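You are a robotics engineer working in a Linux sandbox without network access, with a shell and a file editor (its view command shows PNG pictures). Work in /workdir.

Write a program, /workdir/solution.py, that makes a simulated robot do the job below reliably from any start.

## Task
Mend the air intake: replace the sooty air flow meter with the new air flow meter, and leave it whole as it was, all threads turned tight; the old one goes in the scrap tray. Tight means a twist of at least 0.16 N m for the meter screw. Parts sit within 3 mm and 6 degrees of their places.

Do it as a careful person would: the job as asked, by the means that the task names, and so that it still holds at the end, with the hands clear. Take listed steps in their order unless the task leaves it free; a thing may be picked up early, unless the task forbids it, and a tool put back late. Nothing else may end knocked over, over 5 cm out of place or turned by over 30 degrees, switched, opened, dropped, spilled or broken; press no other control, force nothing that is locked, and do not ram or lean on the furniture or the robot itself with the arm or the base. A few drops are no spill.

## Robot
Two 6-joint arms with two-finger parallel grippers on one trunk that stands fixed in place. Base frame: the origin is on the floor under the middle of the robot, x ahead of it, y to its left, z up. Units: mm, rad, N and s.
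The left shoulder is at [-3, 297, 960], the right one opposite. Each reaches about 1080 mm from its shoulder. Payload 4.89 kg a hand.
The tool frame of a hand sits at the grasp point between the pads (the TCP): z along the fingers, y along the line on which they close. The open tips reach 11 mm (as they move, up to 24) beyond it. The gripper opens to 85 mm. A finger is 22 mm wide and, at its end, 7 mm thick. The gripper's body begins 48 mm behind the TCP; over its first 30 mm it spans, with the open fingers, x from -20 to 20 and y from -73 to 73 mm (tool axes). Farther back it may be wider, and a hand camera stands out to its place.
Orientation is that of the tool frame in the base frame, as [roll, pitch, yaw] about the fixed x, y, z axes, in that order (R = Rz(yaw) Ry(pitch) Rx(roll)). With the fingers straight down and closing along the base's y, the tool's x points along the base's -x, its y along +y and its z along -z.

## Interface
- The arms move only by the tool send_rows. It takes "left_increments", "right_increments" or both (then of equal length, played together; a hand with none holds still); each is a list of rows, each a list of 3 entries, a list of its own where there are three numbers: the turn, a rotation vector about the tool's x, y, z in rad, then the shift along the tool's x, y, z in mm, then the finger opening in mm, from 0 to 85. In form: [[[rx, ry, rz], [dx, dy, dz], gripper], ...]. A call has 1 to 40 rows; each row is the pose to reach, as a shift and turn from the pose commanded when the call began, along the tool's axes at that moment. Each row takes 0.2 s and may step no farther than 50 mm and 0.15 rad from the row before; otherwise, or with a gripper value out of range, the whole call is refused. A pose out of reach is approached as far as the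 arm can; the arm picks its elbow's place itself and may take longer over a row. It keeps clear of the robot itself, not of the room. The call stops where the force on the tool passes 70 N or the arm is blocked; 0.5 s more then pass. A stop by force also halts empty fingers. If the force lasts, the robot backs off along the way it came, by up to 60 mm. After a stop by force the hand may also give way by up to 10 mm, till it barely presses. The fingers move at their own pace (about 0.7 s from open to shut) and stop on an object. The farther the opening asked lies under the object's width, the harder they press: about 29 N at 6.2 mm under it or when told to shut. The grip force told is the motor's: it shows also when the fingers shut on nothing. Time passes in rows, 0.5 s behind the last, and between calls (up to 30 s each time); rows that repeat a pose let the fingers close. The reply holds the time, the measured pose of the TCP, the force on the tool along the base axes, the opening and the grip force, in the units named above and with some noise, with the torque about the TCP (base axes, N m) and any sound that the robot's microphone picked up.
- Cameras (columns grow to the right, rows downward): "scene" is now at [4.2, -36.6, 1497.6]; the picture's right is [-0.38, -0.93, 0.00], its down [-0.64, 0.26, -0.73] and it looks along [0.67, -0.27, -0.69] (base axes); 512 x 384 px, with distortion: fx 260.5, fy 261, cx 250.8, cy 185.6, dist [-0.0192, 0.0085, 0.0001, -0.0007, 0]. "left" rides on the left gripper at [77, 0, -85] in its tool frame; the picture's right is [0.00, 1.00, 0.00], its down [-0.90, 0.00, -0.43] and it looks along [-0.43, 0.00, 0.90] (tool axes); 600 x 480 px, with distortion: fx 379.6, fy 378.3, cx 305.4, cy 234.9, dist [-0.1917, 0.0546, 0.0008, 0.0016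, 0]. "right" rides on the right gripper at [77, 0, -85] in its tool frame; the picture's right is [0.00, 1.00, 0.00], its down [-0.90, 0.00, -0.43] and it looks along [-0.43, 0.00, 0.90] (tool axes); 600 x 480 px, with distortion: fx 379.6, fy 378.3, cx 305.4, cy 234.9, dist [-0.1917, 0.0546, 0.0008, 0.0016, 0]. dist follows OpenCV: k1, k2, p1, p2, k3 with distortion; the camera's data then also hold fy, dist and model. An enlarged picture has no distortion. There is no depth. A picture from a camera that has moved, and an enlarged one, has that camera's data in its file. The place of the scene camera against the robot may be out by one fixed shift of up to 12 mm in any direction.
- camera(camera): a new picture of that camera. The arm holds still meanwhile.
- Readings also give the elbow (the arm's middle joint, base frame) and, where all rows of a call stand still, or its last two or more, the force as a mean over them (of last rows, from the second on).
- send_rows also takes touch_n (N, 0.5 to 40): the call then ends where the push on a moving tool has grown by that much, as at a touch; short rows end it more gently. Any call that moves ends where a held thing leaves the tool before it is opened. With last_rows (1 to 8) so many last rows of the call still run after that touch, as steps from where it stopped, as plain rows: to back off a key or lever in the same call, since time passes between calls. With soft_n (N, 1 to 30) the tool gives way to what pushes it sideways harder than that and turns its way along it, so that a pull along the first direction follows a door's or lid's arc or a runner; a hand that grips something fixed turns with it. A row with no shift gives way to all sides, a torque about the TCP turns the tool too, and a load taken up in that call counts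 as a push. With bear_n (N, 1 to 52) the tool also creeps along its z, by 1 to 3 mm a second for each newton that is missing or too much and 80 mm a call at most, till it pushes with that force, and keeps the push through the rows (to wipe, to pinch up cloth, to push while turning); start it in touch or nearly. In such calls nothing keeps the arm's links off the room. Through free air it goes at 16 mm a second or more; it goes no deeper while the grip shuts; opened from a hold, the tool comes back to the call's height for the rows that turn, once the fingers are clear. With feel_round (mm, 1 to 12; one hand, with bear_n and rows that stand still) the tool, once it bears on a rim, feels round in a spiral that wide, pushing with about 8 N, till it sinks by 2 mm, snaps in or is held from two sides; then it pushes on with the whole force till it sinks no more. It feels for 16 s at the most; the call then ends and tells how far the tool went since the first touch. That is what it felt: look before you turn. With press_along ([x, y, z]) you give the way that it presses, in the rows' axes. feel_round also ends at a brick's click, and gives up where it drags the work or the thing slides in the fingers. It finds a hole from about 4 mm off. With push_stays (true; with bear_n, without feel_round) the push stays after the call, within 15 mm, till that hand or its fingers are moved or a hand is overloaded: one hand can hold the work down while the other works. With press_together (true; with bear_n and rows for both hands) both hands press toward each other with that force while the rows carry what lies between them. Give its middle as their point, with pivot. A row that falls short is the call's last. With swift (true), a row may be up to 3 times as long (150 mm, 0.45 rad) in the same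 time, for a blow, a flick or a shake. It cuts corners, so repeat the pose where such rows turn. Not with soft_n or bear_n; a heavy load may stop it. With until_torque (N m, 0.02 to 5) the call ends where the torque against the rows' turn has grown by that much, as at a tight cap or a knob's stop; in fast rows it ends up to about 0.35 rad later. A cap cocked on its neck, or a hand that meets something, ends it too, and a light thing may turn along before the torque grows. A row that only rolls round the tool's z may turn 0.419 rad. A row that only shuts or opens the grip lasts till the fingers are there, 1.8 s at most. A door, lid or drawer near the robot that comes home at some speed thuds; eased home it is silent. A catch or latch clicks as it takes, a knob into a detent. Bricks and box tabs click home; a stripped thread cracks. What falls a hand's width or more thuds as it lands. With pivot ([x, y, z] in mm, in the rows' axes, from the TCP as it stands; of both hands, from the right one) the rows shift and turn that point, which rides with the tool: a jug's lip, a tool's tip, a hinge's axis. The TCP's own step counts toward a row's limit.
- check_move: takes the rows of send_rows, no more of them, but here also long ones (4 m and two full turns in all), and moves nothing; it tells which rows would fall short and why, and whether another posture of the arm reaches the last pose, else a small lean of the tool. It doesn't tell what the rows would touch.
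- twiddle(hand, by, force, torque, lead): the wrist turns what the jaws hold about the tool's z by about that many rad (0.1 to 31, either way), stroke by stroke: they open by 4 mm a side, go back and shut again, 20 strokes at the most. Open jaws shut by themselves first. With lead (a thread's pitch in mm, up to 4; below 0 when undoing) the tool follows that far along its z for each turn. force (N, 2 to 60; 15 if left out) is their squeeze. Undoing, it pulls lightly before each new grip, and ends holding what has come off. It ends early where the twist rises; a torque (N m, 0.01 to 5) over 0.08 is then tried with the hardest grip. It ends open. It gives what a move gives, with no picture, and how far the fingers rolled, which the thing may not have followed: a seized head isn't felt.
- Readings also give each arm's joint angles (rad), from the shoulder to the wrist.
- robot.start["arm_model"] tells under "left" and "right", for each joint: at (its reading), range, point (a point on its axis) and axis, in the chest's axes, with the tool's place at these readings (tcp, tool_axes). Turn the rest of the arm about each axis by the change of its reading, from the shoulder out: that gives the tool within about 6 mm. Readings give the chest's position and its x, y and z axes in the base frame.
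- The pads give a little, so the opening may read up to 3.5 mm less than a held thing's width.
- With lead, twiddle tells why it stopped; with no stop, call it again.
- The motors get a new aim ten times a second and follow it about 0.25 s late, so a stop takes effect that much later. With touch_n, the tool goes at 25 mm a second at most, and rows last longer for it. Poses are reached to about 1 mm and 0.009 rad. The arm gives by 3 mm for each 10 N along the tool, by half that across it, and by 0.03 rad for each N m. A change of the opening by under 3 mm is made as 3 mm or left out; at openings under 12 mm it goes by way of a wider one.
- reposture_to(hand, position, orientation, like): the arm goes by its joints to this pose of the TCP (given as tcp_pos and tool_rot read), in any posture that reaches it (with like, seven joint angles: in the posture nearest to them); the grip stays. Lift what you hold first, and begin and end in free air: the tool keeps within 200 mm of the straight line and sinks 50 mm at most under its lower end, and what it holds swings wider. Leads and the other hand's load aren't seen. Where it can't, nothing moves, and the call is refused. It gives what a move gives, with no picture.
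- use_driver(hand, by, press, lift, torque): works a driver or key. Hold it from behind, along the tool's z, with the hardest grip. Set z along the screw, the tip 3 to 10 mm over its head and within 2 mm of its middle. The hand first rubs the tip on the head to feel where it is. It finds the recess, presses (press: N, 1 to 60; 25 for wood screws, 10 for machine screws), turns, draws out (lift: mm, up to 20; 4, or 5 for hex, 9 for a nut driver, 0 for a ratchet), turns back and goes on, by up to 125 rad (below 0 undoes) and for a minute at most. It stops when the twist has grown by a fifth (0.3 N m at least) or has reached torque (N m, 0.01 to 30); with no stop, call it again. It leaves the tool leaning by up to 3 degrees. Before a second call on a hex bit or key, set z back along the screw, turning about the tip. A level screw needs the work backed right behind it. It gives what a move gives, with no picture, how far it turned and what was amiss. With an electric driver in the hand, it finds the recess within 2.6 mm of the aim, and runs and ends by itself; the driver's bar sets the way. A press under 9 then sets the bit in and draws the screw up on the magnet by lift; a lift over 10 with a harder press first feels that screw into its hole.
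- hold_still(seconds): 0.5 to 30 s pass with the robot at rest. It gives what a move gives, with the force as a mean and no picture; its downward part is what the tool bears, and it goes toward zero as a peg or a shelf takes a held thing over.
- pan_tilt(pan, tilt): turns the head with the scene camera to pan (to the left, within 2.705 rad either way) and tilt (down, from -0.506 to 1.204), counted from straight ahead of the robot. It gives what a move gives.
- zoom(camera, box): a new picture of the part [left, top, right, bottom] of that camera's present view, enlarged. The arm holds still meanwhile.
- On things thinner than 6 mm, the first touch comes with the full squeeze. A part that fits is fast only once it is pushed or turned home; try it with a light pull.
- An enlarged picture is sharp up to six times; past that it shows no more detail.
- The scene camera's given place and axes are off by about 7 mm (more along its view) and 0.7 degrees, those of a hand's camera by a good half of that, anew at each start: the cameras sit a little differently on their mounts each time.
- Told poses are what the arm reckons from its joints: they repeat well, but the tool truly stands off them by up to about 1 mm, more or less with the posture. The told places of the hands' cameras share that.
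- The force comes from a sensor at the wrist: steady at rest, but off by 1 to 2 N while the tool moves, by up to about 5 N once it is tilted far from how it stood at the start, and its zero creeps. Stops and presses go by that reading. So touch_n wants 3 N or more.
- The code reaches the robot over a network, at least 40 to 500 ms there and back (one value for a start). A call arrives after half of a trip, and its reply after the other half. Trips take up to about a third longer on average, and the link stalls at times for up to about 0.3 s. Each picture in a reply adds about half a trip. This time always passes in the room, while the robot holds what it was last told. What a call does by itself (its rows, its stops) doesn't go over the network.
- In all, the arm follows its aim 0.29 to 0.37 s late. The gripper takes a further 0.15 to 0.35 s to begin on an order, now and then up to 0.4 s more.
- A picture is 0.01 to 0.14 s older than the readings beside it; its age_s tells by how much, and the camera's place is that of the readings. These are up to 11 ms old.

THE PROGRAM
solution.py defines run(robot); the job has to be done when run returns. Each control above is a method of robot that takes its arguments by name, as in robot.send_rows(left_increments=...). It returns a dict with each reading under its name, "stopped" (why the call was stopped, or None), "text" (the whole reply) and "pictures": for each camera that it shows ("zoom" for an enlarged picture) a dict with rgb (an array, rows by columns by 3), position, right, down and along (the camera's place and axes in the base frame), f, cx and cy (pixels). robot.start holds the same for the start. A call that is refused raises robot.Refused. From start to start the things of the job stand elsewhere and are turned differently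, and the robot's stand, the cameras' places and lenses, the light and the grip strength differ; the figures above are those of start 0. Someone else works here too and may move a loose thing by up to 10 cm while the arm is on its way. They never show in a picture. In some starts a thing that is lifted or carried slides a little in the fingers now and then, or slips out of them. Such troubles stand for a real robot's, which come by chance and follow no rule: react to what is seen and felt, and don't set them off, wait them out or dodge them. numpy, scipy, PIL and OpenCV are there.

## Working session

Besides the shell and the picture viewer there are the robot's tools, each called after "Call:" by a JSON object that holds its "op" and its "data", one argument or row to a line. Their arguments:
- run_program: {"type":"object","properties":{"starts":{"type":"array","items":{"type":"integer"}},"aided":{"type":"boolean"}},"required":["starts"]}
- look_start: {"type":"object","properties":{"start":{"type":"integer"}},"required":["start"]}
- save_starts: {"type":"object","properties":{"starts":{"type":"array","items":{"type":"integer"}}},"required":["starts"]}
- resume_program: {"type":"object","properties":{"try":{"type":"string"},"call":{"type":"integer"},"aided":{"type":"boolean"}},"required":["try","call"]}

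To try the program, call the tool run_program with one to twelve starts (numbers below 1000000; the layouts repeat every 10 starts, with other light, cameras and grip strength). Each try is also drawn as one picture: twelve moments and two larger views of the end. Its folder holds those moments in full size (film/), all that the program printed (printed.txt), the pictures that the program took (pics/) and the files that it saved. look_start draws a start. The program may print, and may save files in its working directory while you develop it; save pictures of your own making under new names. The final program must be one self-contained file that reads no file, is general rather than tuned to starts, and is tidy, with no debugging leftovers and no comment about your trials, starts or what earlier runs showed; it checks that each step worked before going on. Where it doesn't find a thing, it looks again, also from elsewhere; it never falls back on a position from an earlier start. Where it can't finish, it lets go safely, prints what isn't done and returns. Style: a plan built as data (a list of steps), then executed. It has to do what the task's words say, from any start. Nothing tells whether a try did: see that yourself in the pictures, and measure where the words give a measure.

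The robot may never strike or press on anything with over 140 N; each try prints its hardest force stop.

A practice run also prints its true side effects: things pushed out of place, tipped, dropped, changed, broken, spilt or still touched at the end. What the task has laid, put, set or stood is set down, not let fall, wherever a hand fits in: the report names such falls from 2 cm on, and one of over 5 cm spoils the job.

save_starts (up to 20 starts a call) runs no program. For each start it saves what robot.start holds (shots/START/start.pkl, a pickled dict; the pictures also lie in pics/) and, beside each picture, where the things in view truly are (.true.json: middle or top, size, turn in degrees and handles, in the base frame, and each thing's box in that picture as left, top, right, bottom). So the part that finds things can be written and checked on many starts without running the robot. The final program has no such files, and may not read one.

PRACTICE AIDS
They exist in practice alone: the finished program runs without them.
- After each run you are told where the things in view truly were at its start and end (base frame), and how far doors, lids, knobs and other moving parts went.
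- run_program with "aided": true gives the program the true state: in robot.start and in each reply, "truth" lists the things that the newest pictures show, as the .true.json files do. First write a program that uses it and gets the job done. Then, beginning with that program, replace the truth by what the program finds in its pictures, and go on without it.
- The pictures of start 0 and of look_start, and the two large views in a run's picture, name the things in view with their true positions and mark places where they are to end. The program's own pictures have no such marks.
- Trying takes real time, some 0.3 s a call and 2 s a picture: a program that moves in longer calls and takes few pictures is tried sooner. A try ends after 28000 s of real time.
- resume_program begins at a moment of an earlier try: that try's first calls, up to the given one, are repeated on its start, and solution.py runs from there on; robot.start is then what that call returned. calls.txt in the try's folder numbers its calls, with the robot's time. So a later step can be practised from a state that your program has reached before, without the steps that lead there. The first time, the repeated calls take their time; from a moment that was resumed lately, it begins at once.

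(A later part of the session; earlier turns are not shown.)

```bash
cd /workdir/dev; cat p00_head.py p10_arm.py p20_view.py p25_eye.py
```

```text
"""Replace the sooty air flow meter of the air intake with the new one."""
import collections
import functools
import itertools
import math

import cv2
import numpy as np
from scipy import ndimage
from scipy.optimize import least_squares
from scipy.spatial import ConvexHull
from scipy.spatial.transform import Rotation


# ---------------------------------------------------------------- geometry

UP = np.array([0.0, 0.0, 1.0])
CAMERA_AT = np.array([77.0, 0.0, -85.0])
GIVE = 0.3  # mm that an arm gives along the tool for each N


class Trouble(Exception):
    """A step did not work out."""


class Cramped(Trouble):
    """The fingers cannot get round a thing."""


class Slipped(Trouble):
    """The thing in the fingers has left them, at about the given pose."""

    def __init__(self, name, pose):
        super().__init__(f"the {name} slipped out of the fingers")
        self.name, self.pose = name, pose


def unit(v):
    v = np.asarray(v, float)
    return v / np.linalg.norm(v)


def turn(vector):
    return Rotation.from_rotvec(vector).as_matrix()


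def turn_of(matrix):
    return Rotation.from_matrix(matrix).as_rotvec()


def rz(angle):
    return turn([0.0, 0.0, angle])


def heading(yaw):
    return np.array([math.cos(yaw), math.sin(yaw), 0.0])


def yaw_of(v):
    return math.atan2(v[1], v[0])


def wrap(angle, period=2 * math.pi):
    return (angle + period / 2) % period - period / 2


def flat(v):
    return np.array([v[0], v[1], 0.0])


def at_height(p, z):
    return np.array([p[0], p[1], z])


def facing(yaw, lean=0.0):
    """Tool axes with the fingers down, leaning towards yaw, and the camera behind them."""
    return rz(yaw + math.pi) @ np.diag([1.0, -1.0, -1.0]) @ turn([0.0, -lean, 0.0])


def finger_reach(width):
    """How far the finger tips stand beyond the TCP at this opening."""
    return 24.0 - 57.15 + math.sqrt(57.15 ** 2 - (width / 2 - 6.5) ** 2)


class Pose:
    """Where a thing is: its origin and its axes."""

    def __init__(self, p, R=None):
        self.p, self.R = np.array(p, float), np.eye(3) if R is None else np.array(R, float)

    def __call__(self, points):
        return np.asarray(points, float) @ self.R.T + self.p

    def __matmul__(self, other):
        return Pose(self(other.p), self.R @ other.R)

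    def inverse(self):
        return Pose(-self.p @ self.R, self.R.T)

    @property
    def yaw(self):
        return yaw_of(self.R[:, 0])

    @property
    def tilt(self):
        return math.acos(min(1.0, max(-1.0, self.R[2, 2])))

    def moved(self, shift):
        return Pose(self.p + shift, self.R)

    def backed(self, distance):
        """The same pose, that far back along its own z."""
        return self.moved(-distance * self.R[:, 2])


class Chain:
    """Kinematics of one arm, from the model that the robot gives."""

    def __init__(self, model, chest, axes):
        self.used = [i for i, a in enumerate(model["axis"]) if np.linalg.norm(a) > 0.5]
        self.zero = np.array(model["at"])[self.used]
        self.range = np.array(model["range"])[self.used]
        self.points = np.array(model["point"])[self.used] @ axes + chest
        self.axes = np.array([unit(model["axis"][i]) for i in self.used]) @ axes
        self.tcp = np.array(model["tcp"]) @ axes + chest
        self.tool = Rotation.from_matrix(axes.T @ np.array(model["tool_axes"]).T).as_matrix()
        self.roll_sign = math.copysign(1.0, self.axes[5] @ self.tool[:, 2])
        self.span = np.linalg.norm(np.diff(np.vstack([self.points[1:], self.tcp]), axis=0), axis=1).sum()

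    def forward(self, q):
        turns = turn(self.axes * (q - self.zero)[:, None])
        R, t, points, axes = np.eye(3), np.zeros(3), [], []
        for point, axis, step in zip(self.points, self.axes, turns):
            points.append(R @ point + t)
            axes.append(R @ axis)
            t = t + R @ (point - step @ point)
            R = R @ step
        return R @ self.tcp + t, R @ self.tool, np.array(points), np.array(axes)

    def solve(self, tool, q):
        """Joint angles near q for a pose, or None. The last joint is left unbounded."""
        low, high = self.range[:, 0].copy(), self.range[:, 1].copy()
        low[2], low[5], high[5] = 0.12, -20.0, 20.0
        q = np.clip(q, low, high)
        for _ in range(40):
            here, axes_now, points, axes = self.forward(q)
            miss = np.r_[tool.p - here, 300 * turn_of(tool.R @ axes_now.T)]
            if np.linalg.norm(miss) < 0.3:
                return q
            J = np.c_[np.cross(axes, here - points), 300 * axes].T
            step = np.linalg.solve(J.T @ J + 25 * np.eye(6), J.T @ miss)
            q = np.clip(q + step * min(1.0, 0.4 / np.abs(step).max()), low, high)
        return None

    def allows(self, q, margin=0.04):
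        return q is not None and np.all(q > self.range[:, 0] + margin) and np.all(q < self.range[:, 1] - margin)

    def posture(self, tool):
        """Joint angles for a pose in the usual elbow-up posture, or None if out of reach."""
        if np.linalg.norm(tool.p - self.points[1]) > self.span:
            return None
        q = self.solve(tool, self.zero)
        if q is not None:
            q[5] = wrap(q[5])
        return q if self.allows(q, 0.08) else None

    def line(self, start, q, goal):
        """A straight move as a function of 0 to 1, rolled the way round that the last joint
        allows, and the angle that it turns through."""
        z = start.R.T @ goal.R[:, 2]
        swing = np.cross(UP, z)
        swing *= math.atan2(np.linalg.norm(swing), z[2]) / max(np.linalg.norm(swing), 1e-9)
        roll = turn_of((start.R @ turn(swing)).T @ goal.R)[2]

        def along(s):
            return Pose(start.p + s * (goal.p - start.p), start.R @ turn(s * swing) @ rz(s * roll))

        if abs(q[5]) + abs(roll) + np.linalg.norm(swing) > 2.0:
            for s in (0.25, 0.5, 0.75, 1.0):
                solved = self.solve(along(s), q)
                q = q if solved is None else solved
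            if abs(q[5]) > math.pi:
                roll -= math.copysign(2 * math.pi, q[5]) * self.roll_sign
        return along, math.hypot(np.linalg.norm(swing), roll)


# ---------------------------------------------------------------- one arm

class Arm:
    """One arm with its gripper: moves in base coordinates and keeps the newest readings."""

    def __init__(self, robot, side):
        self.robot, self.side = robot, side
        start = robot.start
        self.chain = Chain(start["arm_model"][side], np.array(start["chest position"], float),
                           np.array(start["chest axes"], float))
        self.base = flat(self.chain.points[0])
        self.read(start)
        self.opening = min(85.0, self.width)
        self.aim, self.landings = self.tool, 1
        self.load = self.stopped = None

    def read(self, reply):
        self.tool = Pose(reply[self.side + "_tcp_pos"],
                         Rotation.from_euler("xyz", reply[self.side + "_tool_rot"]).as_matrix())
        self.force = np.array(reply[self.side + "_contact_force"], float)
        self.moment = np.array(reply[self.side + "_moment"], float)
        self.width = float(reply[self.side + "_width"])
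        self.q = np.array(reply[self.side + "_joint angles"], float)[self.chain.used]
        return reply

    @property
    def roll(self):
        """How far the last joint has turned the tool about its z."""
        return self.chain.roll_sign * self.q[5]

    def call(self, name, **arguments):
        """Use a control that moves this arm; raises Slipped if its load has gone."""
        try:
            reply = self.read(getattr(self.robot, name)(**arguments))
        except self.robot.Refused as refusal:
            raise Trouble(f"the robot refused {name}: {refusal}")
        self.aim, self.landings, self.stopped = self.tool, 1, reply["stopped"]
        self.check_load()
        return reply

    def check_load(self):
        if self.load and self.width < 0.6 * self.load.width:
            lost, self.load = self.load, None
            raise Slipped(lost.name, self.tool @ lost.in_hand)

    def send(self, rows, **options):
        """Play rows of (turn, shift) in the tool's axes. Each call lands a little off its aim,
        so the commanded pose is tracked as a running mean of the landings."""
        aim, landings = self.aim @ Pose(rows[-1][1], turn(rows[-1][0])), self.landings
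        reply = self.call("send_rows", **self.increments(rows), **options)
        off, twist = self.tool.p - aim.p, turn_of(aim.R.T @ self.tool.R)
        if reply["stopped"]:
            return reply
        if "bear_n" in options:
            self.aim, self.landings = aim.backed(-(off - GIVE * self.force) @ aim.R[:, 2]), landings
        elif np.linalg.norm(off) < 1.6 and np.linalg.norm(twist) < 0.025:
            self.landings = min(landings + 1, 4)
            self.aim = Pose(aim.p + off / self.landings, aim.R @ turn(twist / self.landings))
        return reply

    def path(self, goals, step, pace):
        """Poses on straight lines through some goals, at most step mm and pace rad apart."""
        poses, start, q = [], self.aim, self.q
        for goal in goals:
            along, angle = self.chain.line(start, q, goal)
            n = max(1, math.ceil(max(np.linalg.norm(goal.p - start.p) / step, angle / pace)))
            poses += [along(k / n) for k in range(1, n + 1)]
            start, q = goal, self.chain.posture(goal)
            q = self.q if q is None else q
        return poses

    def rows_to(self, poses):
        """Rows through some poses; their turns run on past half a turn without a jump."""
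        rows, last = [], np.zeros(3)
        for row in (self.aim.inverse() @ pose for pose in poses):
            short = turn_of(row.R)
            last = short - 2 * math.pi * unit(short) if np.linalg.norm(short - last) > math.pi else short
            rows.append((last, row.p))
        return rows

    def increments(self, rows):
        return {self.side + "_increments": [[[float(x) for x in r], [float(x) for x in d], self.opening] for r, d in rows]}

    def reaches(self, goals):
        """Whether the robot, which keeps clear of itself, would let the arm through some poses."""
        try:
            reply = self.robot.check_move(**self.increments(self.rows_to(self.path(goals, 90.0, 0.35)[:40])))
        except self.robot.Refused:
            return False
        return "would fall short" not in reply["text"]

    def move(self, *goals, step, **options):
        """Go along straight lines through some poses; returns why it stopped, or None."""
        poses = self.path(goals, step, 0.14)
        for first in range(0, len(poses), 40):
            stopped = self.send(self.rows_to(poses[first:first + 40]), **options)["stopped"]
            if stopped:
                return stopped
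        return None

    def arrives(self, goals, step=None, within=2.5):
        """A move through free air; returns whether it ends that close to the last pose."""
        for way in (goals, goals[-1:]):
            stopped = self.move(*way, step=step or (32.0 if self.load else 45.0))
            if stopped:
                raise Trouble(f"the {self.side} arm was stopped: {stopped}")
            miss = goals[-1].inverse() @ self.tool
            off = max(np.linalg.norm(miss.p), 85.0 * np.linalg.norm(turn_of(miss.R)))
            if not within < off < 30.0:
                break
        return off <= within

    def go(self, goal, step=None):
        if not self.arrives([goal], step):
            raise Trouble(f"the {self.side} arm does not reach {np.round(goal.p)}")

    def feel(self, goal, force=5.0, step=3.0):
        """Go towards a pose till something is touched; returns how far short it stopped."""
        start = self.tool.p
        self.move(goal, step=step, touch_n=force)
        return float((goal.p - self.tool.p) @ unit(goal.p - start))

    def grip(self, opening):
        self.opening = float(opening)
        self.send([(np.zeros(3), np.zeros(3))])
        return self.width

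    def rest(self, seconds=0.5):
        """The mean force while the robot stands still."""
        self.read(self.robot.hold_still(seconds=seconds))
        self.check_load()
        return self.force


# ---------------------------------------------------------------- pictures

class View:
    """A picture with its camera. mount (turn, shift in the camera's axes) corrects the told pose."""

    def __init__(self, picture, mount):
        self.rgb = np.ascontiguousarray(picture["rgb"]).astype(np.uint8)
        self.told_p = np.array(picture["position"], float)
        axes = np.array([picture["right"], picture["down"], picture["along"]], float).T
        self.told_R = Rotation.from_matrix(axes).as_matrix()
        self.focal = np.array([picture["f"], picture.get("fy", picture["f"])], float)
        self.centre = np.array([picture["cx"], picture["cy"]], float)
        dist = picture.get("dist")
        self.dist = np.zeros(5) if dist is None else np.array(dist, float)
        self.size = np.array(self.rgb.shape[1::-1], float)
        self.remount(mount)

    def remount(self, mount):
        self.p = self.told_p + self.told_R @ mount[3:]
        self.R = self.told_R @ turn(mount[:3])

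    def project(self, points):
        local = (np.asarray(points, float) - self.p) @ self.R
        depth = np.maximum(local[..., 2], 1.0)
        x, y = local[..., 0] / depth, local[..., 1] / depth
        if self.dist.any():
            k1, k2, p1, p2, k3 = self.dist
            r2 = np.minimum(x * x + y * y, 2.5)
            gain = 1 + r2 * (k1 + r2 * (k2 + r2 * k3))
            x, y = (x * gain + 2 * p1 * x * y + p2 * (r2 + 2 * x * x),
                    y * gain + p1 * (r2 + 2 * y * y) + 2 * p2 * x * y)
        return np.stack([x, y], -1) * self.focal + self.centre

    def rays(self, pixels):
        pixels = np.asarray(pixels, float)
        xy = (pixels.reshape(-1, 2) - self.centre) / self.focal
        if self.dist.any():
            xy = cv2.undistortPoints(xy[:, None], np.eye(3), self.dist)[:, 0]
        rays = np.c_[xy, np.ones(len(xy))] @ self.R.T
        return (rays / np.linalg.norm(rays, axis=1, keepdims=True)).reshape(pixels.shape[:-1] + (3,))

    def on_level(self, pixels, z):
        rays = self.rays(pixels)
        return self.p + rays * ((z - self.p[2]) / np.minimum(rays[..., 2], -1e-3))[..., None]

    def scale(self, point):
        """Pixels for each mm at that point."""
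        return self.focal[0] / max((np.asarray(point) - self.p) @ self.R[:, 2], 1.0)

    def shows(self, points, margin=2.0):
        pixels = self.project(points)
        return np.all((pixels > margin) & (pixels < self.size - 1 - margin), axis=-1)

    def sample(self, image, points):
        """Values of an image of this view at a 2-D array of points in the room."""
        pixels = self.project(points).astype(np.float32)
        return cv2.remap(image, pixels, None, cv2.INTER_LINEAR, borderMode=cv2.BORDER_REPLICATE)

    def logs(self):
        """Logarithms of red, green and blue, so that steps count alike in light and shadow."""
        return np.log(cv2.GaussianBlur(self.rgb.astype(np.float32), (0, 0), 0.9) + 8.0)


def brightness(view):
    return view.logs.mean(axis=2)


def darkness(view):
    return -brightness(view)


def whiteness(view):
    return view.logs.min(axis=2)


def warmth(view):
    return view.logs[..., 0] - view.logs[..., 2]


def redness(view):
    return view.logs[..., 0] - view.logs[..., 1]


def greenness(view):
    return view.logs[..., 1] - (view.logs[..., 0] + view.logs[..., 2]) / 2


def blackness(view):
    """High on dark, colourless things; the bench stays low even where it lies in shadow."""
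    return 5.0 - brightness(view) - 2.0 * warmth(view)


def greyness(view):
    """Like blackness, but high on black things even where they shine."""
    return darkness(view) - 4.0 * warmth(view)


def drabness(view):
    """High on dark, dull things, also against the red tray."""
    return darkness(view) - 2.0 * redness(view)


def level_grid(centre, half, pitch):
    """A square of points on the level of centre; rows run along y, columns along x."""
    steps = np.arange(-half, half + pitch / 2, pitch)
    x, y = np.meshgrid(steps, steps)
    return np.asarray(centre, float) + np.stack([x, y, 0 * x], -1)


def meet(sightings):
    """The point nearest to the rays (view, pixel), and how far the worst ray misses it."""
    A, b, parts = np.zeros((3, 3)), np.zeros(3), []
    for view, pixel in sightings:
        ray = view.rays(pixel)
        across = np.eye(3) - np.outer(ray, ray)
        A, b = A + across, b + across @ view.p
        parts.append((across, view.p))
    point = np.linalg.lstsq(A, b, rcond=None)[0]
    return point, max(np.linalg.norm(across @ (point - p)) for across, p in parts)


def round_scores(view, image, centre, half, inner, outer):
    """For level points about centre, how far the image within the inner radii stands above all
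    four quarters of the band between the outer radii. Returns the points and their scores."""
    pitch = inner[1] / 10
    n = math.ceil(outer[1] / pitch)
    grid = level_grid(centre, half + n * pitch, pitch)
    patch = view.sample(image, grid)
    y, x = np.mgrid[-n:n + 1, -n:n + 1] * pitch
    r = np.hypot(x, y)

    def mean(where):
        return cv2.filter2D(patch, -1, (where / where.sum()).astype(np.float32))[n:-n, n:-n]

    band = (r >= outer[0]) & (r <= outer[1])
    quarters = [mean(band & side) for side in (x > abs(y), x < -abs(y), y > abs(x), y < -abs(x))]
    scores = mean((r >= inner[0]) & (r <= inner[1])) - (np.max(quarters, axis=0) + np.mean(quarters, axis=0)) / 2
    grid = grid[n:-n, n:-n]
    return grid, np.where(view.shows(grid), scores, -1.0)


def trace_circle(view, image, centre, radius, reach, ridge=False):
    """Fit a level circle, within reach of a guess, to the edge where the image falls outwards,
    or to its ridge. Returns its centre, its radius and the share of the rim that lies on it."""
    angles = np.linspace(0, 2 * math.pi, 72, endpoint=False)
    spokes = np.stack([np.cos(angles), np.sin(angles), 0 * angles], -1)
    centre, share = np.array(centre, float), 0.0
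    for span in (reach, max(reach / 2.5, 0.5)):
        steps = radius + np.linspace(-span, span, 41)
        values = view.sample(image, centre + spokes[:, None] * steps[None, :, None])
        values = ndimage.gaussian_filter1d(values, 1.0, axis=1)
        peaks = values - values.min(axis=1, keepdims=True) if ridge else -np.gradient(values, axis=1)
        weight = np.clip(peaks - 0.6 * peaks.max(axis=1, keepdims=True), 0, None) + 1e-12
        weight *= np.abs(np.arange(41) - peaks.argmax(axis=1)[:, None]) <= 10
        rim = spokes[:, :2] * ((weight * steps).sum(axis=1) / weight.sum(axis=1))[:, None]
        tolerance = max(0.08, 0.5 / view.scale(centre))
        fit = least_squares(lambda x: np.linalg.norm(rim - x[:2], axis=1) - x[2], [0.0, 0.0, radius],
                            loss="cauchy", f_scale=tolerance)
        centre, radius = centre + [fit.x[0], fit.x[1], 0.0], fit.x[2]
        share = np.mean(np.abs(fit.fun) < 2 * tolerance)
    return centre, radius, share


def find_hole(view, guess, radius, reach, contrast=0.3):
    """The middle of a dark round hole on the level of the guess, or None."""
    image = darkness(view)
    grid, scores = round_scores(view, image, guess, reach, (0, 0.9 * radius), (1.1 * radius, 1.4 * radius))
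    best = np.unravel_index(scores.argmax(), scores.shape)
    if scores[best] < contrast:
        return None
    centre, found, share = trace_circle(view, image, grid[best], radius, 0.25 * radius)
    return centre if share > 0.6 and abs(found / radius - 1) < 0.12 else None


def fit_mount(sightings, marks, apart):
    """The camera's error on its mount and the places of two level marks, that far apart, from
    sightings (view, number of the mark, pixel). Also returns the misses in mm."""
    spread = np.array([0.005] * 3 + [2.5] * 3)

    def misses(x):
        a, b = places = x[6:].reshape(2, 3)
        out = [0.1 * x[:6] / spread, [3 * (np.linalg.norm(a - b) - apart), 3 * (a[2] - b[2])]]
        for view, k, pixel in sightings:
            view.remount(x[:6])
            out.append((view.project(places[k]) - pixel) / view.scale(places[k]))
        return np.concatenate(out)

    fit = least_squares(misses, np.r_[np.zeros(6), np.ravel(marks)], x_scale=np.r_[spread, np.ones(6)])
    return fit.x[:6], fit.x[6:].reshape(2, 3), np.abs(misses(fit.x)[8:])


class Eye:
    """A camera of the robot; arm is the arm that carries it, if any."""

    def __init__(self, robot, name, arm=None):
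        self.robot, self.name, self.arm = robot, name, arm
        self.mount = np.zeros(6)
        self.wide = View(robot.start["pictures"][name], self.mount)
        if arm:
            self.in_tool = arm.tool.inverse() @ Pose(self.wide.told_p, self.wide.told_R)

    def view(self, picture):
        view = View(picture, self.mount)
        arm = self.arm
        view.hand = hand_parts(arm.tool, arm.width)[:2] if arm else []
        view.load = [(arm.tool @ arm.load.in_hand)(part) for part in arm.load.parts] if arm and arm.load else []
        return view

    def picture(self):
        picture = self.robot.camera(camera=self.name)["pictures"][self.name]
        self.wide = self.view(picture)
        return self.view(picture)

    def look(self, target, half):
        """An enlarged picture of what lies within half mm of target."""
        wide = self.wide
        if self.arm:
            camera = self.arm.tool @ self.in_tool
            wide.told_p, wide.told_R = camera.p, camera.R
        wide.remount(self.mount)
        angles = np.linspace(0, 2 * math.pi, 12, endpoint=False)
        ray = unit(target - wide.p)
        right = unit(np.cross(wide.R[:, 1], ray))
        rim = target + half * (np.outer(np.cos(angles), right) + np.outer(np.sin(angles), np.cross(ray, right)))
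        pixels = wide.project(rim)
        low, high = pixels.min(axis=0), pixels.max(axis=0)
        extent = np.minimum(np.maximum(high - low, wide.size / 8), wide.size)
        low = np.clip((low + high - extent) / 2, 0, wide.size - extent)
        box = [float(x) for x in np.r_[low, low + extent]]
        return self.view(self.robot.zoom(camera=self.name, box=box)["pictures"]["zoom"])
```

```bash
cd /workdir/dev; cat p30_shape.py p35_things.py
```

```text
# ---------------------------------------------------------------- shapes and their outlines

def block(x, y, z, edge=0.0):
    """Corners of a box, given by its three ranges, with its edges rounded off."""
    corners = np.array([[a, b, c] for a in x for b in y for c in z], float)
    if not edge:
        return corners
    inward = np.sign(corners.mean(axis=0) - corners) * edge
    bevels = np.array([[0, 1, 1], [1, 0, 1], [1, 1, 0], [1, 0.3, 0.3], [0.3, 1, 0.3], [0.3, 0.3, 1]])
    return (corners[:, None] + inward[:, None] * bevels).reshape(-1, 3)


def lathe(profile, x=0.0, y=0.0, sides=24):
    """A round solid about an upright axis, from (radius, height) pairs."""
    a = np.linspace(0, 2 * math.pi, sides, endpoint=False)
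    return np.vstack([np.c_[x + r * np.cos(a), y + r * np.sin(a), np.full(sides, z)] for r, z in profile])


def slab(corners, z):
    return np.array([[x, y, h] for x, y in corners for h in z], float)


class Solid:
    """Convex parts at a pose in the room."""

    def __init__(self, parts, pose):
        self.pose, self.parts = pose, [pose(part) for part in parts]
        self.faces = [np.unique(ConvexHull(part).equations.round(4), axis=0) for part in self.parts]

    def distance(self, points):
        """How far points are outside, never overstated; below 0 inside."""
        return np.min([(points @ f[:, :3].T + f[:, 3]).max(axis=-1) for f in self.faces], axis=0)

    def hides(self, eye, points):
        hidden = np.zeros(points.shape[:-1], bool)
        for f in self.faces:
            rate = (points - eye) @ f[:, :3].T
            at = -(f[:, :3] @ eye + f[:, 3]) / np.where(rate == 0, 1e-9, rate)
            enter, leave = np.where(rate < 0, at, 0.0).max(axis=-1), np.where(rate >= 0, at, 1.0).min(axis=-1)
            hidden |= enter < np.minimum(leave, 0.995)
        return hidden


def skin(parts, gap):
    """Points spread over a model's corners and edges, about gap apart."""
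    points = []
    for part in parts:
        for a, b in itertools.combinations(part[ConvexHull(part).vertices], 2):
            points.append(np.linspace(a, b, 2 + int(np.linalg.norm(a - b) / gap)))
    points = np.vstack(points)
    points = points[Solid(parts, Pose(np.zeros(3))).distance(points) > -0.8]
    chosen, far = [], np.linalg.norm(points - points.mean(axis=0), axis=1)
    while far.max() > gap or not chosen:
        chosen.append(points[far.argmax()])
        far = np.minimum(far if len(chosen) > 1 else np.inf, np.linalg.norm(points - chosen[-1], axis=1))
    return np.array(chosen)


def paint(view, parts, shrink=1):
    """The mask that convex parts (in room coordinates) cover in a view, made smaller by shrink."""
    mask = np.zeros((int(view.size[1]) // shrink, int(view.size[0]) // shrink), np.uint8)
    for part in parts:
        part = part[(part - view.p) @ view.R[:, 2] > 10.0]
        if len(part):
            pixels = np.clip((view.project(part) + 0.5) / shrink - 0.5, -4000, 4000)
            cv2.fillConvexPoly(mask, cv2.convexHull(np.round(pixels * 8).astype(np.int32)), 1, shift=3)
    return mask


def outline(view, parts, pose, gap, ignored):
    """Points of the model that form its outline in a view, with their outward normals there."""
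    placed = [pose(part) for part in parts]
    cover = paint(view, placed) | ignored
    points, normals = [np.zeros((0, 3))], [np.zeros((0, 2))]
    for world in placed:
        pixels = view.project(world)
        hull = cv2.convexHull(pixels.astype(np.float32), returnPoints=False)[:, 0]
        hull = np.r_[hull, hull[0]]
        edges = np.diff(pixels[hull], axis=0)
        lengths = np.linalg.norm(edges, axis=1) + 1e-9
        ends = np.cumsum(lengths)
        along = np.arange(gap / 2, min(ends[-1], 6000.0), gap)
        k = np.searchsorted(ends, along)
        s = (1 - (ends[k] - along) / lengths[k])[:, None]
        points.append(world[hull[k]] * (1 - s) + world[hull[k + 1]] * s)
        normals.append(edges[k][:, ::-1] * [1, -1] / lengths[k][:, None])
    points, normals = np.vstack(points), np.vstack(normals)
    inside = view.shows(points, 5.0)
    points, normals = points[inside], normals[inside]
    outside = np.round(view.project(points) + 2.5 * normals).astype(int)
    free = cover[outside[:, 1], outside[:, 0]] == 0
    return points[free], normals[free]


def find_edges(image, pixels, normals, reach, least):
    """Offsets along the normals to the best fall of the image, and whether there is one."""
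    steps = np.arange(-math.ceil(reach) - 2, math.ceil(reach) + 3, dtype=float)
    lines = (pixels[:, None] + normals[:, None] * steps[None, :, None]).astype(np.float32)
    profile = cv2.remap(image, lines, None, cv2.INTER_LINEAR, borderMode=cv2.BORDER_REPLICATE)
    fall = profile[:, :-2] - profile[:, 2:]
    steps = steps[1:-1]
    best = (fall * np.exp(-0.5 * (steps / (reach + 1)) ** 2))[:, 1:-1].argmax(axis=1) + 1
    rows = np.arange(len(best))
    before, peak, after = fall[rows, best - 1], fall[rows, best], fall[rows, best + 1]
    shift = np.clip((after - before) / np.maximum(4 * peak - 2 * before - 2 * after, 1e-6), -0.5, 0.5)
    return steps[best] + shift, peak > least


def fit_outline(views, feature, parts, pose, stiff, reaches, least, solids=(), ignored=None, axes=np.eye(3)):
    """Move a model till its outline lies on the edges where the feature falls outwards. stiff
    holds the expected errors (turns about and shifts along axes; 0 locks one), reaches the search
    widths in mm. Returns the pose and the share of the outline that found its edge."""
    stiff = np.array(stiff, float)
    free = stiff > 0
    images = [feature(view) for view in views]
    ignored = ignored or [0] * len(views)
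    first, total, share = pose, np.zeros(6), 0.0
    for reach in reaches:
        rows, misses, count = [np.zeros((0, 6))], [np.zeros(0)], 0
        for view, image, mask in zip(views, images, ignored):
            scale = view.scale(pose.p)
            world, normals = outline(view, parts, pose, max(3.0, 0.4 * scale), mask)
            for solid in solids:
                seen = ~solid.hides(view.p, world)
                world, normals = world[seen], normals[seen]
            if not len(world):
                continue
            pixels = view.project(world)
            offsets, good = find_edges(image, pixels, normals, max(1.5, reach * scale), least)
            pull = np.stack([((view.project(world + 0.1 * e) - pixels) * normals).sum(axis=1) for e in np.eye(3)], -1)
            rows.append((np.c_[np.cross(world - pose.p, pull) @ axes, pull @ axes] * 10 / scale)[good])
            misses.append(offsets[good] / scale)
            count += len(world)
        J, miss = np.vstack(rows)[:, free], np.concatenate(misses)
        if len(miss) < 8:
            return first, 0.0
        width = max(reach / 3, 0.5 / scale, 0.1)
        hold, step = (3 * width / stiff[free]) ** 2, np.zeros(free.sum())
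        for _ in range(6):
            weight = 1 / (1 + ((miss - J @ step) / width) ** 2)
            step = np.linalg.solve(J.T @ (J * weight[:, None]) + np.diag(hold),
                                   J.T @ (miss * weight) - hold * total[free])
        share = np.sum(np.abs(miss - J @ step) < max(0.4, 1.2 / scale)) / count
        total[free] += step
        full = np.zeros(6)
        full[free] = step
        pose = Pose(pose.p + axes @ full[3:], turn(axes @ full[:3]) @ pose.R)
    return pose, share


def blobs(image, levels, least, most):
    """Outlines of the patches that stand by each of the levels above the image's median."""
    areas = []
    for level in np.median(image) + np.array(levels):
        mask = cv2.morphologyEx((image > level).astype(np.uint8), cv2.MORPH_OPEN, np.ones((2, 2), np.uint8))
        for contour in cv2.findContours(mask, cv2.RETR_LIST, cv2.CHAIN_APPROX_SIMPLE)[0]:
            area, middle = cv2.contourArea(contour, True), contour[:, 0].mean(axis=0)
            if contour.min() < 2 or np.any(contour[:, 0].max(axis=0) > np.array(image.shape[::-1]) - 3):
                continue
            if least < -area < most and not any(abs(area / a - 1) < 0.06 and np.abs(middle - m).max() < 8 for a, m in areas):
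                areas.append((area, middle))
                yield contour


def centroid(mask):
    m = cv2.moments(mask, True)
    return np.array([m["m10"], m["m01"]]) / max(m["m00"], 1.0), m["m00"]


def lay_on_blob(view, contour, parts, level, period, convex):
    """The upright pose at which a model best covers a blob, and how well it does (0 to 1).
    The model's origin is on the given level; with none, the blob's size tells it."""
    shrink = 2 if cv2.contourArea(contour) > 1200 else 1
    blob = np.zeros((int(view.size[1]) // shrink, int(view.size[0]) // shrink), np.uint8)
    cv2.fillPoly(blob, [(cv2.convexHull(contour) if convex else contour) * 8 // shrink], 1, shift=3)
    pixel, area = centroid(blob)
    corners = np.vstack(parts)
    middle = (corners.min(axis=0) + corners.max(axis=0)) / 2
    ray = view.rays(pixel * shrink)
    if ray[2] > -0.2:
        return None, 0.0
    distance = 600.0 if level is None else (level + middle[2] - view.p[2]) / ray[2]

    def lay(yaw, distance):
        aim = pixel
        for step in range(3):
            ray = view.rays(aim * shrink)
            if level is not None:
                distance = (level + middle[2] - view.p[2]) / min(ray[2], -0.1)
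            pose = Pose(view.p + distance * ray - rz(yaw) @ middle, rz(yaw))
            mask = paint(view, [pose(part) for part in parts], shrink)
            painted, covered = centroid(mask)
            if not covered or (step == 0 and level is not None and not 0.4 < covered / area < 2.5):
                return 0.0, yaw, distance, pose
            aim, distance = aim + pixel - painted, distance * math.sqrt(covered / area)
        both = cv2.countNonZero(mask & blob)
        return both / (covered + area - both), yaw, distance, pose

    best = (0.0, 0.0, distance, None)
    for yaw in np.arange(0.0, period - 0.01, math.pi / 8):
        best = max(best, lay(yaw, best[2]), key=lambda b: b[0])
    for step in (0.2, 0.1, 0.05) if best[0] > 0.5 else ():
        best = max(best, lay(best[1] - step, best[2]), lay(best[1] + step, best[2]), key=lambda b: b[0])
    return best[3], best[0]


def spot(view, image, levels, parts, level, period, fits=lambda pose: True, convex=True, least=0.7):
    """The upright pose of a model that best explains some bright blob of the image, or None."""
    best = (least, None)
    for contour in blobs(image, levels, 60, image.size / 3):
        pose, score = lay_on_blob(view, contour, parts, level, period, convex)
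        if score > best[0] and fits(pose):
            best = (score, pose)
    return best[1]


def silhouette(view, image, around, size, ignored):
    """The patches near a point on which the image stands out from the background."""
    rows, columns = np.indices(image.shape)
    pixel = view.project(around)
    near = (np.hypot(columns - pixel[0], rows - pixel[1]) < size * view.scale(around)) & (ignored == 0)
    if near.sum() < 100:
        return np.zeros(image.shape, np.uint8)
    low, high = np.percentile(image[near], [45, 85])
    mask = cv2.morphologyEx(((image > 0.6 * low + 0.4 * high) & (ignored == 0)).astype(np.uint8),
                            cv2.MORPH_OPEN, np.ones((3, 3), np.uint8))
    labels, count = ndimage.label(mask)
    weights = np.bincount(labels[near], minlength=count + 1) * (np.arange(count + 1) > 0)
    return ndimage.binary_fill_holes((weights > 0.25 * weights.max())[labels]).astype(np.uint8)


def search_poses(views, feature, parts, around, solids, ignored):
    """The likeliest poses of a thing that may lie any way near a point, from its silhouettes in
    several views. solids are what it can neither enter nor be seen through."""
    points = skin(parts, 8.0)
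    middle = points.mean(axis=0)
    points, size = points - middle, np.linalg.norm(points - middle, axis=1).max()
    masks = [silhouette(view, feature(view), around, size, mask) for view, mask in zip(views, ignored)]
    if not all(mask.any() for mask in masks):
        return []
    around = meet([(view, centroid(mask)[0]) for view, mask in zip(views, masks)])[0]

    pitch, n = size / 14, 22
    grid = around + pitch * np.moveaxis(np.mgrid[-n:n + 1, -n:n + 1, -n:n + 1], 0, -1).reshape(2 * n + 1, -1, 3)
    outside = sum(np.clip(-solid.distance(grid), 0, None) for solid in solids)
    for view, mask, unknown in zip(views, masks, ignored):
        away = view.sample(cv2.distanceTransform(1 - (mask | unknown), cv2.DIST_L2, 3), grid) / view.scale(around)
        for solid in solids:
            away[solid.hides(view.p, grid)] = 0.0
        outside = np.maximum(outside, away)
    outside = ndimage.gaussian_filter(outside.reshape([2 * n + 1] * 3), 0.5)
    field = np.stack([outside, *np.gradient(outside, pitch)], -1)

    turns = Rotation.random(900, random_state=1).as_matrix()
    shifts = np.zeros((len(turns), 1, 3))
    for step in range(24):
        arms = points @ turns.transpose(0, 2, 1)
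        cells = np.clip(np.round((arms + shifts) / pitch).astype(int) + n, 0, 2 * n)
        values = field[cells[..., 0], cells[..., 1], cells[..., 2]]
        cost, push = (values[..., 0] ** 2).mean(axis=1), -values[..., 1:] * values[..., :1]
        shifts += 2.5 * push.mean(axis=1, keepdims=True)
        turns = turn(4.0 * np.cross(arms, push).mean(axis=1) / size ** 2) @ turns
        if step in (7, 15):
            keep = np.argsort(cost)[:len(cost) // 3]
            turns, shifts = turns[keep], shifts[keep]

    small = [mask[2::4, 2::4][:mask.shape[0] // 4, :mask.shape[1] // 4] for mask in masks]
    ranked = []
    for R, shift, miss in zip(turns, shifts[:, 0], cost):
        pose = Pose(around + shift - R @ middle, R)
        covered = [(paint(view, [pose(part) for part in parts], 4) & mask).sum() / max(mask.sum(), 1)
                   for view, mask in zip(views, small)]
        ranked.append((np.mean(covered) - 0.1 * math.sqrt(miss), pose))
    poses = []
    for _, pose in sorted(ranked, key=lambda r: -r[0]):
        if all(np.linalg.norm(turn_of(pose.R.T @ other.R)) > 0.5 for other in poses):
            poses.append(pose)
    return poses[:3]


# ---------------------------------------------------------------- the things of the job

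def pipe(radius, x, z):
    return lathe([(radius, x[0]), (radius, x[1])], sides=16)[:, [2, 0, 1]] + [0, 0, z]


# A meter's origin lies on its probe's axis under the flange; y points to the connector.
EARS = np.array([[-25.0, 5.0, 0.0], [24.0, -11.0, 0.0]])
EAR_TOP, PROBE, HEAD_TOP = 6.2, 44.0, 18.0
METER = [block((-13.7, 13.7), (-12.7, 12.7), (0, 17.8), 1.5), block((-11.6, 11.6), (10, 26.8), (4.3, 13.6), 1.4),
         lathe([(8.0, 0), (8.0, 2.1 - PROBE), (5.9, -PROBE)], sides=20),
         slab([(-13, -11.4), (-13, 11.7), (-22, 10.1), (-22, 0.6)], (0, 6.1)),
         slab([(13, -11.2), (13, 11.0), (21, -7.1), (21, -16.1)], (0, 6.1))]
METER += [lathe([(6.5, 0), (6.5, 6.1)], x, y, 16) for x, y, _ in EARS]

# The intake shares the frame of the meter that sits in it.
SEAT = 95.0
INTAKE = [block((-141, 104), (-60, 60), (-SEAT, 6 - SEAT)), pipe(35, (-50, 90), -42), pipe(41, (-132, -48), -42),
          block((68, 76), (-44, 44), (-89, 2))]

# A screw's origin is the middle of its head's top, which stands this high over a meter's flange.
SCREW_TIGHT, SCREW_FREE = 10.2, 15.0
SCREW_HEAD, SCREW_LENGTH, SCREW_RING, PITCH = 9.0, 15.5, 3.25, 0.8
RECESS, STROKE, TIGHT = 3.4, 1.5 * math.pi, 0.16
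SCREW = [lathe([(3.8, 0), (4.5, -1), (4.5, -3.7)], sides=12), lathe([(2.5, -3.7), (2.5, -SCREW_LENGTH)], sides=12)]

# The driver's origin is its tip; its flats face y and every 60 degrees from there.
HEXAGON = [15.25 * heading(k * math.pi / 3)[:2] for k in range(6)]
HANDLE = [np.vstack([slab(HEXAGON, (79.5, 119.2)), lathe([(13.4, 75.4), (12.9, 122.5), (9.5, 126.2)], sides=18)]),
          lathe([(11.0, 56), (12.3, 60.6), (10.6, 69)], sides=18)]
HANDLE_MIDDLE = 100.0
SHANK = [lathe([(2.8, 6.6), (3, 7.5), (3, 56)], sides=16)]
DRIVER = HANDLE + [lathe([(0.8, 0), (3, 7), (3, 56)], sides=12)]

# What stands on the bench has its origin on the bench.
STAND_TOP, STAND_HOLE = 50.0, 9.75
STAND = [block((-42, 42), (-70, 70), (0, STAND_TOP))]
STAND_HOLES = np.array([[0.0, -36.0, STAND_TOP], [0.0, 36.0, STAND_TOP]])
RACK_TOP, RACK_DEPTH, RACK_HOLE = 60.0, 55.0, 3.4
RACK = [block((-45, 45), (-30, 30), (0, RACK_TOP)), block((-45, 45), (-70, -30), (0, 20))]
TRAY_FLOOR = 4.0
TRAY = [block((-68, 68), (-53, 53), (0, TRAY_FLOOR))]
TRAY += [block(x, y, (0, 25)) for s in (-1, 1) for x, y in (((s * 62, s * 69), (-50, 50)), ((-65, 65), (s * 47, s * 54)))]
LEAFLET = [np.array([[x, y, z] for x in (-210, 210) for y, z in ((0, 0), (160, 0), (153, 265))], float)]
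BENCH = [block((-3000, 3000), (-3000, 3000), (-100, 0))]

Kind = collections.namedtuple("Kind", "parts seen feature levels height period")
KINDS = {
    "stand": Kind(STAND, STAND, warmth, np.arange(0.1, 0.6, 0.07), 0.0, math.pi),
    "rack": Kind(RACK, RACK, warmth, np.arange(0.1, 0.6, 0.07), 0.0, 2 * math.pi),
    "tray": Kind(TRAY, [np.vstack(TRAY)], redness, np.arange(0.35, 0.9, 0.13), 0.0, math.pi),
    "leaflet": Kind(LEAFLET, [LEAFLET[0][[0, 2, 3, 5]]], whiteness, np.arange(0.1, 0.9, 0.04), 0.0, 2 * math.pi),
    "intake": Kind(INTAKE, INTAKE, blackness, np.arange(0.2, 1.2, 0.14), SEAT, 2 * math.pi),
    "driver": Kind(DRIVER, HANDLE, greenness, np.arange(0.2, 0.65, 0.1), RACK_TOP - RACK_DEPTH, 0.1),
    "new meter": Kind(METER, METER, greyness, np.arange(-0.4, 1.8, 0.15), None, None),
    "old meter": Kind(METER, METER, drabness, np.arange(-0.1, 1.0, 0.15), None, None),
}
EDGES = {"driver": (greenness, 0.05), "new meter": (darkness, 0.08), "old meter": (drabness, 0.08)}

Grasp = collections.namedtuple("Grasp", "tool width cost")


def grasp_at(tips, along, closing, width, cost=0.0):
    """A grasp in a thing's frame: where the shut finger tips are, and the ways in which the
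    fingers point and close."""
    along, closing = unit(along), unit(closing)
    axes = np.column_stack([np.cross(closing, along), closing, along])
    return Grasp(Pose(np.asarray(tips, float) - finger_reach(width) * along, axes), width, cost)


def head_grasps():
    """Across a meter's head above the wings, or from the head's back to the connector's end."""
    for side in (-1, 1):
        for angle in np.radians(np.arange(-90, 91, 15)):
            s, c = math.sin(angle), math.cos(angle)
            yield grasp_at([0, -6 * s, 8 + 11 * abs(s)], [0, -s, -c], [side, 0, 0], 28.0, 0.1)
            if angle < 1.4:
                yield grasp_at([-9 * s, 7, 3.8 + 11 * abs(s)], [-s, 0, -c], [0, side, 0], 40.0)


def probe_grasps():
    """Across a meter's probe, or from its end to the head's top: good only for moving the meter."""
    for side, angle in itertools.product((-1, 1), np.radians(np.arange(7, 360, 15))):
        inward = heading(angle)
        yield grasp_at(4.5 * inward + (HEAD_TOP - PROBE) / 2 * UP, inward, side * UP, HEAD_TOP + PROBE, 0.4)
        for pitch, depth in ((-0.35, 32.0), (0.0, 31.0), (0.0, 23.0), (0.0, 15.5), (0.4, 28.0), (0.8, 28.0)):
            along = math.cos(pitch) * inward + math.sin(pitch) * UP
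            yield grasp_at(4.5 * along - depth * UP, along, side * np.cross(inward, UP), 16.0, 0.3)


def connector_grasps():
    """Across a meter's connector: good only for moving the meter."""
    for side, angle in itertools.product((-1, 1), np.radians(np.arange(-90, 91, 22.5))):
        s, c = math.sin(angle), math.cos(angle)
        yield grasp_at([6 * s, 14.5 + 11 * abs(s), 9], [s, -c, 0], side * UP, 9.3, 0.5)
        yield grasp_at([0, 14.5 + 11 * abs(s), 9 + 4 * s], [0, -c, s], [side, 0, 0], 23.2, 0.5)


def ear_grasps():
    """On the faces of an ear, with the fingers beside the head: good only for moving the meter."""
    body = Solid(METER[:3], Pose(np.zeros(3)))
    for ear, side, angle in itertools.product(EARS, (-1, 1), np.radians(np.arange(7, 360, 15))):
        along, across = heading(angle), heading(angle + math.pi / 2)
        for aside in (0.0, 4.0, -4.0, 7.0, -7.0):
            tips = ear + EAR_TOP / 2 * UP + 4.0 * along + aside * across
            fingers = [tips + x * across - back * along + z * UP for x in (-11, 0, 11) for back in (0, 15, 30, 45) for z in (-5, 5)]
            if body.distance(np.array(fingers)).min() > 2.0:
                yield grasp_at(tips, along, side * UP, EAR_TOP, 0.7)
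                break


def driver_grasps(leans):
    """On the handle, best on its flats, with the fingers leaning away from the blade's line."""
    for k, lean, depth in itertools.product(range(12), leans, (13.0, 8.0, 3.0)):
        closing = heading(math.pi / 2 + k * math.pi / 6)
        along = math.sin(lean) * np.cross(closing, UP) - math.cos(lean) * UP
        tips = (HANDLE_MIDDLE + 2.0 - 14.0 * math.cos(lean) ** 8) * UP + depth * along
        yield grasp_at(tips, along, closing, 30.5 if k % 2 else 27.0, 1.0 * (k % 2) + (13.0 - depth) / 10)


def blade_grasps():
    """Across the driver's blade: good only for moving the driver."""
    for k, side, lean in itertools.product(range(18), (-1, 1), np.radians([65, 90, 115, 135])):
        closing = heading(k * math.pi / 9)
        along = side * math.sin(lean) * np.cross(closing, UP) - math.cos(lean) * UP
        yield grasp_at(32.0 * UP + 6.0 * along, along, closing, 6.0, 1.5)


HEAD_GRASPS = list(head_grasps())
METER_GRASPS = HEAD_GRASPS + list(probe_grasps()) + list(connector_grasps()) + list(ear_grasps())
RACK_GRASPS = list(driver_grasps(np.radians(np.arange(0, 56, 5))))
LYING_GRASPS = list(driver_grasps(np.radians([45, 60, 75, 90])))
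DRIVER_GRASPS = LYING_GRASPS + list(driver_grasps(np.radians([110, 128, -45, -65, -90, -110, -128]))) + list(blade_grasps())


def drives_well(in_hand, width):
    """Whether the driver sits in the fingers straight and deep enough, and on its flats."""
    return in_hand.tilt > math.pi - 0.07 and np.linalg.norm(in_hand.p[:2]) < 4.5 and in_hand.p[2] < 116.0 and width < 29.0


class Load:
    """What a hand holds: its pose in the tool's frame, and the opening at which it is held."""

    def __init__(self, name, parts, in_hand, width):
        self.name, self.parts, self.in_hand, self.width = name, parts, in_hand, width
        self.points, self.handle = skin(parts, 7.0), in_hand

    @property
    def shows_handle(self):
        """Whether this is the driver, held by its handle with the blade in the camera's view."""
        return self.name == "driver" and self.width > 20.0 and self.in_hand.R[:, 2] @ unit([-1, 0, -1]) > 0.55

    def square_handle(self, width):
        """The opening tells whether the pads lie on the flats of the driver's handle or on its edges."""
        off = yaw_of(self.handle.R[1]) - (math.pi / 2 if width < 29.0 else 0.0)
        twist = Pose(np.zeros(3), rz(wrap(off, math.pi / 3)))
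        self.in_hand, self.handle, self.width = self.in_hand @ twist, self.handle @ twist, width


# What points up in a meter that lies at rest; the first, with the connector up, is the handiest.
RESTS = [(0.13, 0.98, 0.15), (0.0, -0.93, 0.37), (0.57, -0.72, 0.39), (-0.82, -0.49, 0.3)]


def lying_meters(place, rests=RESTS):
    """Poses at which a meter rests on its probe's end and one side of its head, about a place."""
    corners = np.vstack(METER)
    poses = []
    for up in map(unit, rests):
        axes = turn(math.acos(up[2]) * unit(np.cross(up, UP)))
        turned = corners @ axes.T
        origin = -at_height((turned.min(axis=0) + turned.max(axis=0)) / 2, turned[:, 2].min())
        poses += [Pose(place, rz(yaw)) @ Pose(origin, axes) for yaw in np.radians(np.arange(0, 360, 30))]
    return poses


def lying_drivers(place):
    """Poses at which the driver lies on its handle, about a place."""
    return [Pose(place + 14.0 * UP, rz(yaw) @ turn([math.pi / 2, 0, 0]) @ rz(roll)) @ Pose(-70.0 * UP)
            for yaw, roll in itertools.product(np.radians(np.arange(0, 360, 30)), repeat=2)]
```

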